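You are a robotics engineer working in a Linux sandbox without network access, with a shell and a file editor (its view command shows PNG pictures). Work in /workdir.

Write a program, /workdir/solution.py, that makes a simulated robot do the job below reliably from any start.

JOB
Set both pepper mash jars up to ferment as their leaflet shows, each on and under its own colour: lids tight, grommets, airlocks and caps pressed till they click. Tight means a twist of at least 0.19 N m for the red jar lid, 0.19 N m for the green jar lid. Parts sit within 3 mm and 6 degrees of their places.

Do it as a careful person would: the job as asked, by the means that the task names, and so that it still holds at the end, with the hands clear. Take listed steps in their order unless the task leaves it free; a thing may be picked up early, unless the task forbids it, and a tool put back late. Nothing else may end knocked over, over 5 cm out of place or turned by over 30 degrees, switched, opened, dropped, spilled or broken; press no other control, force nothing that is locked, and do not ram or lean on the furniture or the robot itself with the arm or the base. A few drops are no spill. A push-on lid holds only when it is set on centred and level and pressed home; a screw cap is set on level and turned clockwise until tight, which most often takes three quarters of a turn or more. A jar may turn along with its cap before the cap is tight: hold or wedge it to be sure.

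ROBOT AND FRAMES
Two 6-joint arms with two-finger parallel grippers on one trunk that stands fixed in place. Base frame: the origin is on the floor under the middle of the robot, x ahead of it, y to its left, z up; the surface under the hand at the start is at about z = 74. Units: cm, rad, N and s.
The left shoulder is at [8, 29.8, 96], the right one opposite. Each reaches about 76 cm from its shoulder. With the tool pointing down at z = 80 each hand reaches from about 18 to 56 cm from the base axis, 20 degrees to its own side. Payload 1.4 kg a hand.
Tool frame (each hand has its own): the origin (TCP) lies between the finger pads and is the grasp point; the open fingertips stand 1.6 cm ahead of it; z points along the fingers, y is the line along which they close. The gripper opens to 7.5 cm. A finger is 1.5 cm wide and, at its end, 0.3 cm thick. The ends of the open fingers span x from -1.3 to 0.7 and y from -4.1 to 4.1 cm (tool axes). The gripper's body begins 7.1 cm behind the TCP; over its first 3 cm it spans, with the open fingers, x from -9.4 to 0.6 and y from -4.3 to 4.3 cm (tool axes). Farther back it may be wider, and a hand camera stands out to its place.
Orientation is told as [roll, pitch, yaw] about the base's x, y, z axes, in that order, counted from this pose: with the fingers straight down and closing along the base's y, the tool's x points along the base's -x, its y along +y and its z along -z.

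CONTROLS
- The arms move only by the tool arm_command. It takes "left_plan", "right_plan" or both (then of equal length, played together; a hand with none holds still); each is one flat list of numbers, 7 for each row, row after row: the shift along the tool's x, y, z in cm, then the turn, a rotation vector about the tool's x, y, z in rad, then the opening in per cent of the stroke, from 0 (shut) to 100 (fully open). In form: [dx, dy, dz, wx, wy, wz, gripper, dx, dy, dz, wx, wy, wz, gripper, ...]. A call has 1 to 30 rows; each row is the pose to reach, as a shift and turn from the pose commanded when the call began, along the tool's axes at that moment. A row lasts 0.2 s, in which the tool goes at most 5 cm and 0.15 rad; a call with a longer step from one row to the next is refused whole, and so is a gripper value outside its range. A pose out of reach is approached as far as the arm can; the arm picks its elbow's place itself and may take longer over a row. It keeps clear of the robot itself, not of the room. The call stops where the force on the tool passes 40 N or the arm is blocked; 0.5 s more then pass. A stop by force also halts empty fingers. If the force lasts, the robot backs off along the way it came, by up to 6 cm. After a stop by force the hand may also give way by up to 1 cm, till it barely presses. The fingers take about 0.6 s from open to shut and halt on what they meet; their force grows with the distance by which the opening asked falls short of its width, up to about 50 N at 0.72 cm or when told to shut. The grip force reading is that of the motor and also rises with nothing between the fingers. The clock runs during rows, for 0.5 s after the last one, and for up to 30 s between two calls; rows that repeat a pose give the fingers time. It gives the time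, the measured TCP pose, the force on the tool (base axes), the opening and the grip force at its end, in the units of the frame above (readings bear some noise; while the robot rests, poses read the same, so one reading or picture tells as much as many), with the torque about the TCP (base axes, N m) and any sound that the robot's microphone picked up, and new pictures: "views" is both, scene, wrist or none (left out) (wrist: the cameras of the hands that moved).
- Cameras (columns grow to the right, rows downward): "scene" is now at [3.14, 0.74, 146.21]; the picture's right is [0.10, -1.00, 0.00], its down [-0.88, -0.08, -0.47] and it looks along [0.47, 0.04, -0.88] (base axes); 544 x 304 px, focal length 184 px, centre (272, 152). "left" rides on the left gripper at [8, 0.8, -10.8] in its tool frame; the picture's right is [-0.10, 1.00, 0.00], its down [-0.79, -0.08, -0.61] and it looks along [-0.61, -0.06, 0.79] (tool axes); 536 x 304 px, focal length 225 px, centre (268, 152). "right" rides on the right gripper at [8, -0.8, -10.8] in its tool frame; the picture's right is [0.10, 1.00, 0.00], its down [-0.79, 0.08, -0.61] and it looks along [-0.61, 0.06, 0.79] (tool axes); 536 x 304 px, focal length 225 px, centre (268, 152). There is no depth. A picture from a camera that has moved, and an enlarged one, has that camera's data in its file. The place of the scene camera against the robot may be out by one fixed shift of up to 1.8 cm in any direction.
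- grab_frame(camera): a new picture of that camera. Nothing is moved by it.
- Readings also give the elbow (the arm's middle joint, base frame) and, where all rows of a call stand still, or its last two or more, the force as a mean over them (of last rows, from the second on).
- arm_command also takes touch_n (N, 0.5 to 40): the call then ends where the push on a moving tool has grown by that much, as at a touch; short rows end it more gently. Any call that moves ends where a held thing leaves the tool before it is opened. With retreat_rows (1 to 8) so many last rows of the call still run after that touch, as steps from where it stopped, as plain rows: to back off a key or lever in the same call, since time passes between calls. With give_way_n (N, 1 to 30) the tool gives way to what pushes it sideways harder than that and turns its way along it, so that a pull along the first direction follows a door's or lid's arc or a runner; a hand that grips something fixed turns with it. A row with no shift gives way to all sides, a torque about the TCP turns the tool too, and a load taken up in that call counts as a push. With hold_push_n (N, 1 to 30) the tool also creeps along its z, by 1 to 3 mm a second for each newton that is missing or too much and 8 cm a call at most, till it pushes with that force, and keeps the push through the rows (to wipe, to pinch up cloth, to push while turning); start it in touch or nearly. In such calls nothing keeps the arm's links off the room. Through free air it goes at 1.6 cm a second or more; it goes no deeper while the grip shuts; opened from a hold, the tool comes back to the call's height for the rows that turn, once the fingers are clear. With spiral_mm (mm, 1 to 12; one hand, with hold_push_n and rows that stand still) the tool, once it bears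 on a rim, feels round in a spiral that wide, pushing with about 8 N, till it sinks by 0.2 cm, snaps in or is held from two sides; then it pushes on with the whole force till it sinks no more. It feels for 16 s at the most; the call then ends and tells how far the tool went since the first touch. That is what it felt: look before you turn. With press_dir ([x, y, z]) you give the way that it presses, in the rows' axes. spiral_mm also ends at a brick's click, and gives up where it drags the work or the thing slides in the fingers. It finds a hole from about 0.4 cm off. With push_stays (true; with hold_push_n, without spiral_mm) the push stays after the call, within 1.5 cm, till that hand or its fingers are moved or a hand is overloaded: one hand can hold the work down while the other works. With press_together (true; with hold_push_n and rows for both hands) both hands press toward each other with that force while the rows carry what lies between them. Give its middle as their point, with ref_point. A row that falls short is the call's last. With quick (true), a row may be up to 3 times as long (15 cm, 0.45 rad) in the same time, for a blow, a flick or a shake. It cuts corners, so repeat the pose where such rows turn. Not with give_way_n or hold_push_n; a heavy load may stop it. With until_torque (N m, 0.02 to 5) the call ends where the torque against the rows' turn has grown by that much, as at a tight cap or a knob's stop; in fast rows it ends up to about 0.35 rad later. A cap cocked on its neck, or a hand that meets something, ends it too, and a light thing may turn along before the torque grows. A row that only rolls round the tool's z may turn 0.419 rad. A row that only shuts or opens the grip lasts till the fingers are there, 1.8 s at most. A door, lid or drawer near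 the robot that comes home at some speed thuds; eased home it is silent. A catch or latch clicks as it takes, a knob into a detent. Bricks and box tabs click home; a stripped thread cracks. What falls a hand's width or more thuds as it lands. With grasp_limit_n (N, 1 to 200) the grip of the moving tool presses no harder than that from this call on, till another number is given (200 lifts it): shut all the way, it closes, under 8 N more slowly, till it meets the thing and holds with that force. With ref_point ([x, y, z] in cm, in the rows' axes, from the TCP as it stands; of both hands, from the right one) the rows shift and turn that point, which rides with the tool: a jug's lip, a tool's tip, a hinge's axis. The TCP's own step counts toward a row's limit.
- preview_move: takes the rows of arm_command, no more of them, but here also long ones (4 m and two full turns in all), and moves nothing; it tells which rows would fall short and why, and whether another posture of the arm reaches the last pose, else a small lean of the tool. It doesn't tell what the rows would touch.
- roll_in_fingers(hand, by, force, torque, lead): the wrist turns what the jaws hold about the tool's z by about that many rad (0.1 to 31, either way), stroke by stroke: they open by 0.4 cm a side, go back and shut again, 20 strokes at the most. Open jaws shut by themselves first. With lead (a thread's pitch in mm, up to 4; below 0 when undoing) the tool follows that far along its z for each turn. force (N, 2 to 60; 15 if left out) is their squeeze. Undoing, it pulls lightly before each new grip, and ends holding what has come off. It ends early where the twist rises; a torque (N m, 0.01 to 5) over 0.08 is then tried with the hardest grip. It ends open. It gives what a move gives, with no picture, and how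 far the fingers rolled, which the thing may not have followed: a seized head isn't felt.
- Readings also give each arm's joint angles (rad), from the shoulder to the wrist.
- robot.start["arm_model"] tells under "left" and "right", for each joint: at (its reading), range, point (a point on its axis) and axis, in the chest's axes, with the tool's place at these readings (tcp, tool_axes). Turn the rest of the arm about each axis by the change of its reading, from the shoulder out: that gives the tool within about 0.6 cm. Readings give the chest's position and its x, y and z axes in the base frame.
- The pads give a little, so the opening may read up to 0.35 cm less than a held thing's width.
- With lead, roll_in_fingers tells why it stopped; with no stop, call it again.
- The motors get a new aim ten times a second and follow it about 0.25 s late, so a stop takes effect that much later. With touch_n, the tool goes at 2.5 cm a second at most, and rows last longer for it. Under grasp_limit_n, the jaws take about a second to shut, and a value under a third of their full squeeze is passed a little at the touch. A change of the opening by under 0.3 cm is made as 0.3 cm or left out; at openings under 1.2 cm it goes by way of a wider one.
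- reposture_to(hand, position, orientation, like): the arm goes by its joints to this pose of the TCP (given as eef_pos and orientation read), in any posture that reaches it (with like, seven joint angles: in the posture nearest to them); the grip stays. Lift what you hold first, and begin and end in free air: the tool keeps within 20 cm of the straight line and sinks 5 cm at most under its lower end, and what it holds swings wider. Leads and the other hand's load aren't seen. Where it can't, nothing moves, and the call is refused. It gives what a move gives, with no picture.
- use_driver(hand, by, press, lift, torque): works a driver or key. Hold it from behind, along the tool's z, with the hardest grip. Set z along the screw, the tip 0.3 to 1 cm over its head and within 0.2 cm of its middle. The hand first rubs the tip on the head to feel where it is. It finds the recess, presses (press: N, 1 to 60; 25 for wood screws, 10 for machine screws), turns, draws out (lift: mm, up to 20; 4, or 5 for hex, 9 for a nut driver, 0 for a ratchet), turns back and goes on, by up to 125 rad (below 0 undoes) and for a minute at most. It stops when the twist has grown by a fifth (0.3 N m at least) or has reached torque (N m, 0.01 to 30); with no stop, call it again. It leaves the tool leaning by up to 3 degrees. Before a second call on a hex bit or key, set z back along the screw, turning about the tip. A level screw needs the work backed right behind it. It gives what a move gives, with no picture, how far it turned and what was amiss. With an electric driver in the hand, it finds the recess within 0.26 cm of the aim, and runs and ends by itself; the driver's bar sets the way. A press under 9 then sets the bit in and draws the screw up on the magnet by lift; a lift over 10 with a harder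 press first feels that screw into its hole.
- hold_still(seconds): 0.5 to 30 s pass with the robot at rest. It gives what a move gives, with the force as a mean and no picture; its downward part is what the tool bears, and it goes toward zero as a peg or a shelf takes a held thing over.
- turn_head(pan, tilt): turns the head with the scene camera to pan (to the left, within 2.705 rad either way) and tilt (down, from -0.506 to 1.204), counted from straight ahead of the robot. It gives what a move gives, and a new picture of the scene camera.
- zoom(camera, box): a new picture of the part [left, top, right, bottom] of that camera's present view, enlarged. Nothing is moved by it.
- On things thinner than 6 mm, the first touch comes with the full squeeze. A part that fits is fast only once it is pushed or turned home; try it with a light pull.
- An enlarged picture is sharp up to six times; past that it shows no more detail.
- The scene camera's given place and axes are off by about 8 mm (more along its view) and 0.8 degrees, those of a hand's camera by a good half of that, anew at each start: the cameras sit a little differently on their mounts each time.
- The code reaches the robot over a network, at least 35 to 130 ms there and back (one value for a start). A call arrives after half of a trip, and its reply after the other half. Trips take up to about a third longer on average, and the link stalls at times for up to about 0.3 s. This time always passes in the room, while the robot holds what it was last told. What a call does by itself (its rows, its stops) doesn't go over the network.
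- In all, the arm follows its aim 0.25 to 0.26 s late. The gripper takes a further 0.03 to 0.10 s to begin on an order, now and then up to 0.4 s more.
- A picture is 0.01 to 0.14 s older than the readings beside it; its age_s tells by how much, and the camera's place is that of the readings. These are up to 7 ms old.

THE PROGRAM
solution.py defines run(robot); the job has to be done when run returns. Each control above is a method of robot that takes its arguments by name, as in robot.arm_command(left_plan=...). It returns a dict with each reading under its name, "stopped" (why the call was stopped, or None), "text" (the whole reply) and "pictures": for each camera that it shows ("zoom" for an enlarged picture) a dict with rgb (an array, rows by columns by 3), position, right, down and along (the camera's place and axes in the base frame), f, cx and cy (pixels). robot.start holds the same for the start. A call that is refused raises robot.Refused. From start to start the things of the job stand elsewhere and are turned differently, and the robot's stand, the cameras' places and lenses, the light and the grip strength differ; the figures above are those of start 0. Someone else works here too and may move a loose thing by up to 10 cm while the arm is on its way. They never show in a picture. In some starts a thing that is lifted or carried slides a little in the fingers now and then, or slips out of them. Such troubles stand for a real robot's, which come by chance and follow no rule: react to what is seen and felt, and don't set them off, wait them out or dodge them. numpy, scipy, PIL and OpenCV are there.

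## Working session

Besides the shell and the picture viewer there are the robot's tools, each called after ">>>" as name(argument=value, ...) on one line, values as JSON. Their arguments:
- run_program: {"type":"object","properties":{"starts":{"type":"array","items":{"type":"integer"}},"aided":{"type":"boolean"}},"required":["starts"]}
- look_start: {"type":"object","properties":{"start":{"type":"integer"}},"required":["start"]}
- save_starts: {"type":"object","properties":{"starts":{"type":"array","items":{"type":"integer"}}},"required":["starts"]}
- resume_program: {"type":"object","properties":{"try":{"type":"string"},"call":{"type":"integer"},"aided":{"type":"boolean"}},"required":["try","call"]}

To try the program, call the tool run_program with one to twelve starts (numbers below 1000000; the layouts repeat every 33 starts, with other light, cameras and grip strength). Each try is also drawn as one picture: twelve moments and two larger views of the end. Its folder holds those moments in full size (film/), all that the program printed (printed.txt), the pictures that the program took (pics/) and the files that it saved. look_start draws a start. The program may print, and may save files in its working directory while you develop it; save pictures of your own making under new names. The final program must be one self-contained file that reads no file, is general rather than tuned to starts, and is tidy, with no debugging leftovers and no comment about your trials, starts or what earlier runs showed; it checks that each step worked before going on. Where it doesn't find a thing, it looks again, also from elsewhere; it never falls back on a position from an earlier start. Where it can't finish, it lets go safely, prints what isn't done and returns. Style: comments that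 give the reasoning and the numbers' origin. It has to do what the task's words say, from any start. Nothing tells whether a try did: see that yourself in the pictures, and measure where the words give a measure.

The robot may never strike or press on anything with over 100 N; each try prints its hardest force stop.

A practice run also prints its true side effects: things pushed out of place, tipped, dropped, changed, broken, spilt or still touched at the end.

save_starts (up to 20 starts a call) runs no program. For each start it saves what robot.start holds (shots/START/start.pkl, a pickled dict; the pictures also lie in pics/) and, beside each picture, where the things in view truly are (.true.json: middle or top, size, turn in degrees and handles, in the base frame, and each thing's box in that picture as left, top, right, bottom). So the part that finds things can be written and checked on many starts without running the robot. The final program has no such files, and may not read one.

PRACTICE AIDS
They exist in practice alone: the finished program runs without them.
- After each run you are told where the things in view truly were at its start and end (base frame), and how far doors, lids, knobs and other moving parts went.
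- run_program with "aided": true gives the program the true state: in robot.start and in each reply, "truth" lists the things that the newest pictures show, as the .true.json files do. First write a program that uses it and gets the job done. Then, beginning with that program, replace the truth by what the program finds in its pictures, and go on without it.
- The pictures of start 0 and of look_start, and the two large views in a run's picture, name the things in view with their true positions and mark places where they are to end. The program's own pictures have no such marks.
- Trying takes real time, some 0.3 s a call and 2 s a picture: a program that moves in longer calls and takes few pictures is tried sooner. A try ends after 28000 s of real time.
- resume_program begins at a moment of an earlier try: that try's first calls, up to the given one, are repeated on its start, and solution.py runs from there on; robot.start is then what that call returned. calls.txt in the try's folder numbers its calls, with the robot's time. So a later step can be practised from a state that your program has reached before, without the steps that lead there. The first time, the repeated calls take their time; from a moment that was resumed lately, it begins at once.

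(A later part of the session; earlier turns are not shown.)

>>> run_program(starts=[6,7,8,9,11,13], aided=true)

```text
start 6: the program ran to its end; ended at 70 s after 72 calls; force stops 0; side effects: none; picture: runs/010_start6/film.png
truly, at the start (base frame, cm): jar stand middle [46.5, 4.0, 75.6], turned -91.0 degrees; red mash jar middle [62.2, 33.5, 78.6], turned -138.0 degrees; glass weight middle [30.6, 20.4, 75.1], turned -32.0 degrees; white airlock bell middle [41.4, 30.9, 75.5], turned -93.0 degrees; green mash jar middle [68.7, -22.1, 78.6], turned -65.0 degrees; glass weight middle [29.1, 1.7, 75.1], turned 81.0 degrees; white airlock bell middle [32.7, -25.6, 75.5], turned 127.0 degrees; red jar lid middle [39.6, 25.2, 74.9], turned -4.0 degrees; red grommet middle [32.9, 26.1, 74.8], turned 180.0 degrees; red airlock middle [48.4, 24.3, 75.7], turned -115.0 degrees; red airlock cap middle [33.9, 8.1, 74.8], turned 71.0 degrees; green jar lid middle [41.5, -12.7, 74.9], turned -163.0 degrees; green grommet middle [30.2, -4.9, 74.8], turned 69.0 degrees; green airlock middle [52.8, -29.8, 75.7], turned -45.0 degrees; green airlock cap middle [29.6, -15.4, 74.8], turned 20.0 degrees; airlock rack middle [49.0, 33.5, 75.2], turned -90.0 degrees
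truly, at the end (base frame, cm): jar stand middle [46.5, 4.0, 75.6], turned -91.0 degrees; red mash jar middle [62.2, 33.5, 78.6], turned -138.0 degrees; glass weight middle [30.6, 20.4, 75.1], turned -32.0 degrees; white airlock bell middle [41.4, 30.9, 75.5], turned -93.0 degrees; green mash jar middle [68.7, -22.1, 78.6], turned -65.0 degrees; glass weight middle [29.1, 1.7, 75.1], turned 81.0 degrees; white airlock bell middle [32.7, -25.6, 75.5], turned 127.0 degrees; red jar lid middle [39.6, 25.2, 74.9], turned -4.0 degrees; red grommet middle [32.9, 26.1, 74.8], turned 180.0 degrees; red airlock middle [48.4, 24.3, 75.7], turned -115.0 degrees; red airlock cap middle [33.9, 8.1, 74.8], turned 71.0 degrees; green jar lid middle [41.5, -12.7, 74.9], turned -163.0 degrees; green grommet middle [30.2, -4.9, 74.8], turned 69.0 degrees; green airlock middle [52.8, -29.8, 75.7], turned -45.0 degrees; green airlock cap middle [29.6, -15.4, 74.8], turned 20.0 degrees

start 7: the program ran to its end; ended at 72 s after 74 calls; force stops 0; side effects: none; picture: runs/010_start7/film.png
truly, at the start (base frame, cm): jar stand middle [49.6, 11.2, 75.6], turned -92.0 degrees; red mash jar middle [37.4, 41.8, 78.6], turned -160.0 degrees; glass weight middle [46.5, 29.8, 75.1], turned 62.0 degrees; white airlock bell middle [51.5, 45.2, 75.5], turned 78.0 degrees; green mash jar middle [51.1, -7.6, 78.6], turned 167.0 degrees; glass weight middle [31.8, -18.8, 75.1], turned -76.0 degrees; white airlock bell middle [48.0, -18.4, 75.5], turned -104.0 degrees; red jar lid middle [37.7, 7.7, 74.9], turned 180.0 degrees; red grommet middle [61.4, 31.5, 74.8], turned 104.0 degrees; red airlock middle [61.2, 23.3, 75.7], turned 96.0 degrees; red airlock cap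 middle [37.2, 15.1, 74.8], turned -58.0 degrees; green jar lid middle [32.0, -8.0, 74.9], turned -72.0 degrees; green grommet middle [29.9, 11.0, 74.8], turned 167.0 degrees; green airlock middle [38.7, -2.5, 75.7], turned 90.0 degrees; green airlock cap middle [40.4, -12.5, 74.8], turned -73.0 degrees; airlock rack middle [54.0, 38.5, 75.2], turned -90.0 degrees
truly, at the end (base frame, cm): jar stand middle [49.6, 11.2, 75.6], turned -92.0 degrees; red mash jar middle [37.4, 41.8, 78.6], turned -160.0 degrees; glass weight middle [46.5, 29.8, 75.1], turned 62.0 degrees; white airlock bell middle [51.5, 45.2, 75.5], turned 78.0 degrees; green mash jar middle [51.1, -7.6, 78.6], turned 167.0 degrees; glass weight middle [31.8, -18.8, 75.1], turned -76.0 degrees; white airlock bell middle [48.0, -18.4, 75.5], turned -104.0 degrees; red jar lid middle [37.7, 7.7, 74.9], turned 180.0 degrees; red grommet middle [61.4, 31.5, 74.8], turned 104.0 degrees; red airlock middle [61.2, 23.3, 75.7], turned 96.0 degrees; red airlock cap middle [37.2, 15.1, 74.8], turned -58.0 degrees; green jar lid middle [32.0, -8.0, 74.9], turned -72.0 degrees; green grommet middle [29.9, 11.0, 74.8], turned 167.0 degrees; green airlock middle [38.7, -2.5, 75.7], turned 90.0 degrees; green airlock cap middle [40.4, -12.5, 74.8], turned -73.0 degrees

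start 8: the program ran to its end; ended at 73 s after 74 calls; force stops 0; side effects: none; picture: runs/010_start8/film.png
truly, at the start (base frame, cm): jar stand middle [50.1, 7.0, 75.6], turned -49.0 degrees; red mash jar middle [49.9, 25.0, 78.6], turned 153.0 degrees; glass weight middle [31.8, 20.1, 75.1], turned -95.0 degrees; white airlock bell middle [40.7, 38.7, 75.5], turned 18.0 degrees; green mash jar middle [53.4, -14.9, 78.6], turned 34.0 degrees; glass weight middle [31.3, 3.0, 75.1], turned -101.0 degrees; white airlock bell middle [44.6, -19.2, 75.5], turned 152.0 degrees; red jar lid middle [39.4, 26.5, 74.9], turned 23.0 degrees; red grommet middle [69.9, 31.0, 74.8], turned 67.0 degrees; red airlock middle [58.6, 29.7, 75.7], turned -97.0 degrees; red airlock cap middle [35.1, 35.2, 74.8], turned -92.0 degrees; green jar lid middle [38.7, -10.9, 74.9], turned 79.0 degrees; green grommet middle [28.7, -5.0, 74.8], turned 117.0 degrees; green airlock middle [62.9, -28.4, 75.7], turned 109.0 degrees; green airlock cap middle [38.8, -22.1, 74.8], turned -178.0 degrees; airlock rack middle [53.9, 33.5, 75.2], turned -91.0 degrees
truly, at the end (base frame, cm): jar stand middle [50.1, 7.0, 75.6], turned -49.0 degrees; red mash jar middle [49.9, 25.0, 78.6], turned 153.0 degrees; glass weight middle [31.8, 20.1, 75.1], turned -95.0 degrees; white airlock bell middle [40.7, 38.7, 75.5], turned 18.0 degrees; green mash jar middle [53.4, -14.9, 78.6], turned 34.0 degrees; glass weight middle [31.3, 3.0, 75.1], turned -101.0 degrees; white airlock bell middle [44.6, -19.2, 75.5], turned 152.0 degrees; red jar lid middle [39.4, 26.5, 74.9], turned 23.0 degrees; red grommet middle [69.9, 31.0, 74.8], turned 67.0 degrees; red airlock middle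 [58.6, 29.7, 75.7], turned -97.0 degrees; red airlock cap middle [35.1, 35.2, 74.8], turned -92.0 degrees; green jar lid middle [38.7, -10.9, 74.9], turned 79.0 degrees; green grommet middle [28.7, -5.0, 74.8], turned 117.0 degrees; green airlock middle [62.9, -28.4, 75.7], turned 109.0 degrees; green airlock cap middle [38.8, -22.1, 74.8], turned -178.0 degrees

start 9: the program ran to its end; ended at 70 s after 72 calls; force stops 0; side effects: none; picture: runs/010_start9/film.png
truly, at the start (base frame, cm): jar stand middle [58.0, -1.9, 75.6], turned -97.0 degrees; red mash jar middle [62.7, 23.2, 78.6], turned 2.0 degrees; glass weight middle [41.3, -5.9, 75.1], turned 159.0 degrees; white airlock bell middle [36.3, 15.4, 75.5], turned -54.0 degrees; green mash jar middle [51.5, -24.5, 78.6], turned -94.0 degrees; glass weight middle [34.0, -6.4, 75.1], turned 172.0 degrees; white airlock bell middle [41.8, 3.1, 75.5], turned -79.0 degrees; red jar lid middle [45.2, 28.0, 74.9], turned 99.0 degrees; red grommet middle [36.3, 35.8, 74.8], turned -99.0 degrees; red airlock middle [78.7, 30.1, 75.7], turned -125.0 degrees; red airlock cap middle [37.1, 23.2, 74.8], turned 61.0 degrees; green jar lid middle [42.3, -20.3, 74.9], turned -71.0 degrees; green grommet middle [39.0, 10.8, 74.8], turned 85.0 degrees; green airlock middle [71.1, -22.8, 75.7], turned -6.0 degrees; green airlock cap middle [45.6, 8.4, 74.8], turned -174.0 degrees; airlock rack middle [59.0, 33.5, 75.2], turned -90.0 degrees
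truly, at the end (base frame, cm): jar stand middle [58.0, -1.9, 75.6], turned -97.0 degrees; red mash jar middle [62.7, 23.2, 78.6], turned 2.0 degrees; glass weight middle [41.3, -5.9, 75.1], turned 159.0 degrees; white airlock bell middle [36.3, 15.4, 75.5], turned -54.0 degrees; green mash jar middle [51.5, -24.5, 78.6], turned -94.0 degrees; glass weight middle [34.0, -6.4, 75.1], turned 172.0 degrees; white airlock bell middle [41.8, 3.1, 75.5], turned -79.0 degrees; red jar lid middle [45.2, 28.0, 74.9], turned 99.0 degrees; red grommet middle [36.3, 35.8, 74.8], turned -99.0 degrees; red airlock middle [78.7, 30.1, 75.7], turned -125.0 degrees; red airlock cap middle [37.1, 23.2, 74.8], turned 61.0 degrees; green jar lid middle [42.3, -20.3, 74.9], turned -71.0 degrees; green grommet middle [39.0, 10.8, 74.8], turned 85.0 degrees; green airlock middle [71.1, -22.8, 75.7], turned -6.0 degrees; green airlock cap middle [45.6, 8.4, 74.8], turned -174.0 degrees

start 11: the program ran to its end; ended at 72 s after 74 calls; force stops 0; side effects: none; picture: runs/010_start11/film.png
truly, at the start (base frame, cm): jar stand middle [61.3, 5.5, 75.6], turned -83.0 degrees; red mash jar middle [64.6, 23.5, 78.6], turned -70.0 degrees; glass weight middle [44.6, 0.5, 75.1], turned 90.0 degrees; white airlock bell middle [56.1, 27.2, 75.5], turned -72.0 degrees; green mash jar middle [55.1, -23.4, 78.6], turned -103.0 degrees; glass weight middle [41.5, -24.9, 75.1], turned -56.0 degrees; white airlock bell middle [41.7, -17.7, 75.5], turned 11.0 degrees; red jar lid middle [43.0, 14.3, 74.9], turned 75.0 degrees; red grommet middle [41.2, -9.4, 74.8], turned -140.0 degrees; red airlock middle [45.3, 24.8, 75.7], turned -178.0 degrees; red airlock cap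 middle [46.9, 34.9, 74.8], turned -20.0 degrees; green jar lid middle [54.2, -14.2, 74.9], turned -52.0 degrees; green grommet middle [49.0, -6.2, 74.8], turned 74.0 degrees; green airlock middle [71.4, -19.2, 75.7], turned 38.0 degrees; green airlock cap middle [67.5, -13.7, 74.8], turned -163.0 degrees; airlock rack middle [64.0, 33.5, 75.2], turned -90.0 degrees
truly, at the end (base frame, cm): jar stand middle [61.3, 5.5, 75.6], turned -83.0 degrees; red mash jar middle [64.6, 23.5, 78.6], turned -70.0 degrees; glass weight middle [44.6, 0.5, 75.1], turned 90.0 degrees; white airlock bell middle [56.1, 27.2, 75.5], turned -72.0 degrees; green mash jar middle [55.1, -23.4, 78.6], turned -103.0 degrees; glass weight middle [41.5, -24.9, 75.1], turned -56.0 degrees; white airlock bell middle [41.7, -17.7, 75.5], turned 11.0 degrees; red jar lid middle [43.0, 14.3, 74.9], turned 75.0 degrees; red grommet middle [41.2, -9.4, 74.8], turned -140.0 degrees; red airlock middle [45.3, 24.8, 75.7], turned -178.0 degrees; red airlock cap middle [46.9, 34.9, 74.8], turned -20.0 degrees; green jar lid middle [54.2, -14.2, 74.9], turned -52.0 degrees; green grommet middle [49.0, -6.2, 74.8], turned 74.0 degrees; green airlock middle [71.4, -19.2, 75.7], turned 38.0 degrees; green airlock cap middle [67.5, -13.7, 74.8], turned -163.0 degrees

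start 13: the program ran to its end; ended at 75 s after 72 calls; force stops 0; side effects: none; picture: runs/010_start13/film.png
truly, at the start (base frame, cm): jar stand middle [57.9, 4.7, 75.6], turned -97.0 degrees; red mash jar middle [52.8, 22.0, 78.6], turned -11.0 degrees; glass weight middle [50.6, 36.7, 75.1], turned 22.0 degrees; white airlock bell middle [48.1, 4.6, 75.5], turned 7.0 degrees; green mash jar middle [67.7, -21.9, 78.6], turned -137.0 degrees; glass weight middle [51.4, -21.8, 75.1], turned -122.0 degrees; white airlock bell middle [60.7, -10.7, 75.5], turned 1.0 degrees; red jar lid middle [61.9, 25.5, 74.9], turned 72.0 degrees; red grommet middle [45.1, 33.0, 74.8], turned 172.0 degrees; red airlock middle [38.2, 40.6, 75.7], turned 123.0 degrees; red airlock cap middle [37.6, 28.6, 74.8], turned 135.0 degrees; green jar lid middle [43.4, 14.3, 74.9], turned 53.0 degrees; green grommet middle [38.6, -3.9, 74.8], turned 94.0 degrees; green airlock middle [41.7, -23.5, 75.7], turned 90.0 degrees; green airlock cap middle [51.9, -11.8, 74.8], turned -127.0 degrees; airlock rack middle [59.0, 33.5, 75.2], turned -90.0 degrees
truly, at the end (base frame, cm): jar stand middle [57.9, 4.7, 75.6], turned -97.0 degrees; red mash jar middle [45.0, 28.0, 78.6], turned -26.0 degrees; glass weight middle [50.6, 36.7, 75.1], turned 22.0 degrees; white airlock bell middle [48.1, 4.6, 75.5], turned 7.0 degrees; green mash jar middle [67.7, -21.9, 78.6], turned -137.0 degrees; glass weight middle [51.4, -21.8, 75.1], turned -122.0 degrees; white airlock bell middle [60.7, -10.7, 75.5], turned 1.0 degrees; red jar lid middle [61.9, 25.5, 74.9], turned 72.0 degrees; red grommet middle [45.1, 33.0, 74.8], turned 172.0 degrees; red airlock middle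 [38.2, 40.6, 75.7], turned 123.0 degrees; red airlock cap middle [37.6, 28.6, 74.8], turned 135.0 degrees; green jar lid middle [43.4, 14.3, 74.9], turned 53.0 degrees; green grommet middle [38.6, -3.9, 74.8], turned 94.0 degrees; green airlock middle [41.7, -23.5, 75.7], turned 90.0 degrees; green airlock cap middle [51.9, -11.8, 74.8], turned -127.0 degrees
```

```bash
cd /workdir; ls runs/010*/log.pkl
```

```text
runs/010_start11/log.pkl
runs/010_start13/log.pkl
runs/010_start6/log.pkl
runs/010_start7/log.pkl
runs/010_start8/log.pkl
runs/010_start9/log.pkl
```

```bash
cd /workdir && ls -la . src tmp runs && cat mk.sh py
```

```text
.:
total 136
drwxr-xr-x  8 agent agent  4096 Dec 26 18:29 .
drwxr-xr-x 22 root  root   4096 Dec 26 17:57 ..
-rw-r--r--  1 agent agent  1578 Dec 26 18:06 base0.py
-rw-r--r--  1 agent agent   266 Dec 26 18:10 bp.py
-rw-r--r--  1 agent agent 28174 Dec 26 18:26 dev.py
-rw-r--r--  1 agent agent  4857 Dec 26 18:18 kin.py
-rw-r--r--  1 agent agent   761 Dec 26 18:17 kin0.py
-rw-r--r--  1 agent agent  1628 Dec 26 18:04 lay.py
-rw-r--r--  1 agent agent   116 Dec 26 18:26 mk.sh
-rw-r--r--  1 agent agent   553 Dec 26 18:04 mont.py
drwxr-xr-x  2 agent agent  4096 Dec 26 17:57 pics
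-rwxr-xr-x  1 agent agent    62 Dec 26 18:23 py
-rw-r--r--  1 agent agent  1015 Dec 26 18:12 rect.py
drwxr-xr-x 27 agent agent  4096 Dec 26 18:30 runs
drwxr-xr-x 22 agent agent  4096 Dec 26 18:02 shots
-rw-r--r--  1 agent agent 30642 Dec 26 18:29 solution.py
drwxr-xr-x  2 agent agent  4096 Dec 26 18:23 src
drwxr-xr-x  3 agent agent  4096 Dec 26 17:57 start0
drwxr-xr-x  2 agent agent  4096 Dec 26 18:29 tmp

runs:
total 108
drwxr-xr-x 27 agent agent 4096 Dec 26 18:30 .
drwxr-xr-x  8 agent agent 4096 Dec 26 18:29 ..
drwxr-xr-x  3 agent agent 4096 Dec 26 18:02 002_start1
drwxr-xr-x  4 agent agent 4096 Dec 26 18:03 003_start0
drwxr-xr-x  4 agent agent 4096 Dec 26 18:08 004_start0
drwxr-xr-x  4 agent agent 4096 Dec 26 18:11 005_start0
drwxr-xr-x  4 agent agent 4096 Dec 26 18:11 005_start1
drwxr-xr-x  4 agent agent 4096 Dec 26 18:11 005_start2
drwxr-xr-x  4 agent agent 4096 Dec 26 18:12 005_start3
drwxr-xr-x  4 agent agent 4096 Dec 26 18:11 005_start4
drwxr-xr-x  4 agent agent 4096 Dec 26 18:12 005_start5
drwxr-xr-x  4 agent agent 4096 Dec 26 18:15 006_start4
drwxr-xr-x  4 agent agent 4096 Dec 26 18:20 007_start4
drwxr-xr-x  4 agent agent 4096 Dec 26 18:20 007_start6
drwxr-xr-x  4 agent agent 4096 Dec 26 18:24 008_start4
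drwxr-xr-x  4 agent agent 4096 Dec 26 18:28 009_start11
drwxr-xr-x  4 agent agent 4096 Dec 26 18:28 009_start13
drwxr-xr-x  4 agent agent 4096 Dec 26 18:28 009_start6
drwxr-xr-x  4 agent agent 4096 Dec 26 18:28 009_start7
drwxr-xr-x  4 agent agent 4096 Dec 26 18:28 009_start8
drwxr-xr-x  4 agent agent 4096 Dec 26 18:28 009_start9
drwxr-xr-x  4 agent agent 4096 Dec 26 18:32 010_start11
drwxr-xr-x  4 agent agent 4096 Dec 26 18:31 010_start13
drwxr-xr-x  4 agent agent 4096 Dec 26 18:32 010_start6
drwxr-xr-x  4 agent agent 4096 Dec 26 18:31 010_start7
drwxr-xr-x  4 agent agent 4096 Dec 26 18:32 010_start8
drwxr-xr-x  4 agent agent 4096 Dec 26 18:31 010_start9

src:
total 36
drwxr-xr-x 2 agent agent  4096 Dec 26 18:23 .
drwxr-xr-x 8 agent agent  4096 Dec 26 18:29 ..
-rw-r--r-- 1 agent agent  4774 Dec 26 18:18 b_kin.py
-rw-r--r-- 1 agent agent  1714 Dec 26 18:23 c_shapes.py
-rw-r--r-- 1 agent agent 16096 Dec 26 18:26 d_vision.py

tmp:
total 4160
drwxr-xr-x 2 agent agent    4096 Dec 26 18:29 .
drwxr-xr-x 8 agent agent    4096 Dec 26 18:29 ..
-rw-r--r-- 1 agent agent 1525023 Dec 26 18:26 a.png
-rw-r--r-- 1 agent agent 1352571 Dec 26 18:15 b.png
-rw-r--r-- 1 agent agent   30642 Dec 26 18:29 calib_prog.py
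-rw-r--r-- 1 agent agent    2404 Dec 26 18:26 devtools.py
-rw-r--r-- 1 agent agent 1301359 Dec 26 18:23 f.png
-rw-r--r-- 1 agent agent     584 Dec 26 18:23 finger.py
-rw-r--r-- 1 agent agent      83 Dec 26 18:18 head.py
-rw-r--r-- 1 agent agent     769 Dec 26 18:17 k.py
-rw-r--r-- 1 agent agent    1567 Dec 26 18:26 shapes_p.py
-rw-r--r-- 1 agent agent    1536 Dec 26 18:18 simple.py
-rw-r--r-- 1 agent agent     924 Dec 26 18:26 t1.py
-rw-r--r-- 1 agent agent     582 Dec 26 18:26 t2.py
cat tmp/head.py src/b_kin.py src/c_shapes.py tmp/shapes_p.py src/d_vision.py tmp/simple.py tmp/devtools.py > dev.py
#!/bin/bash
PYTHONPATH=/workdir:$PYTHONPATH exec python3 "$@"
```

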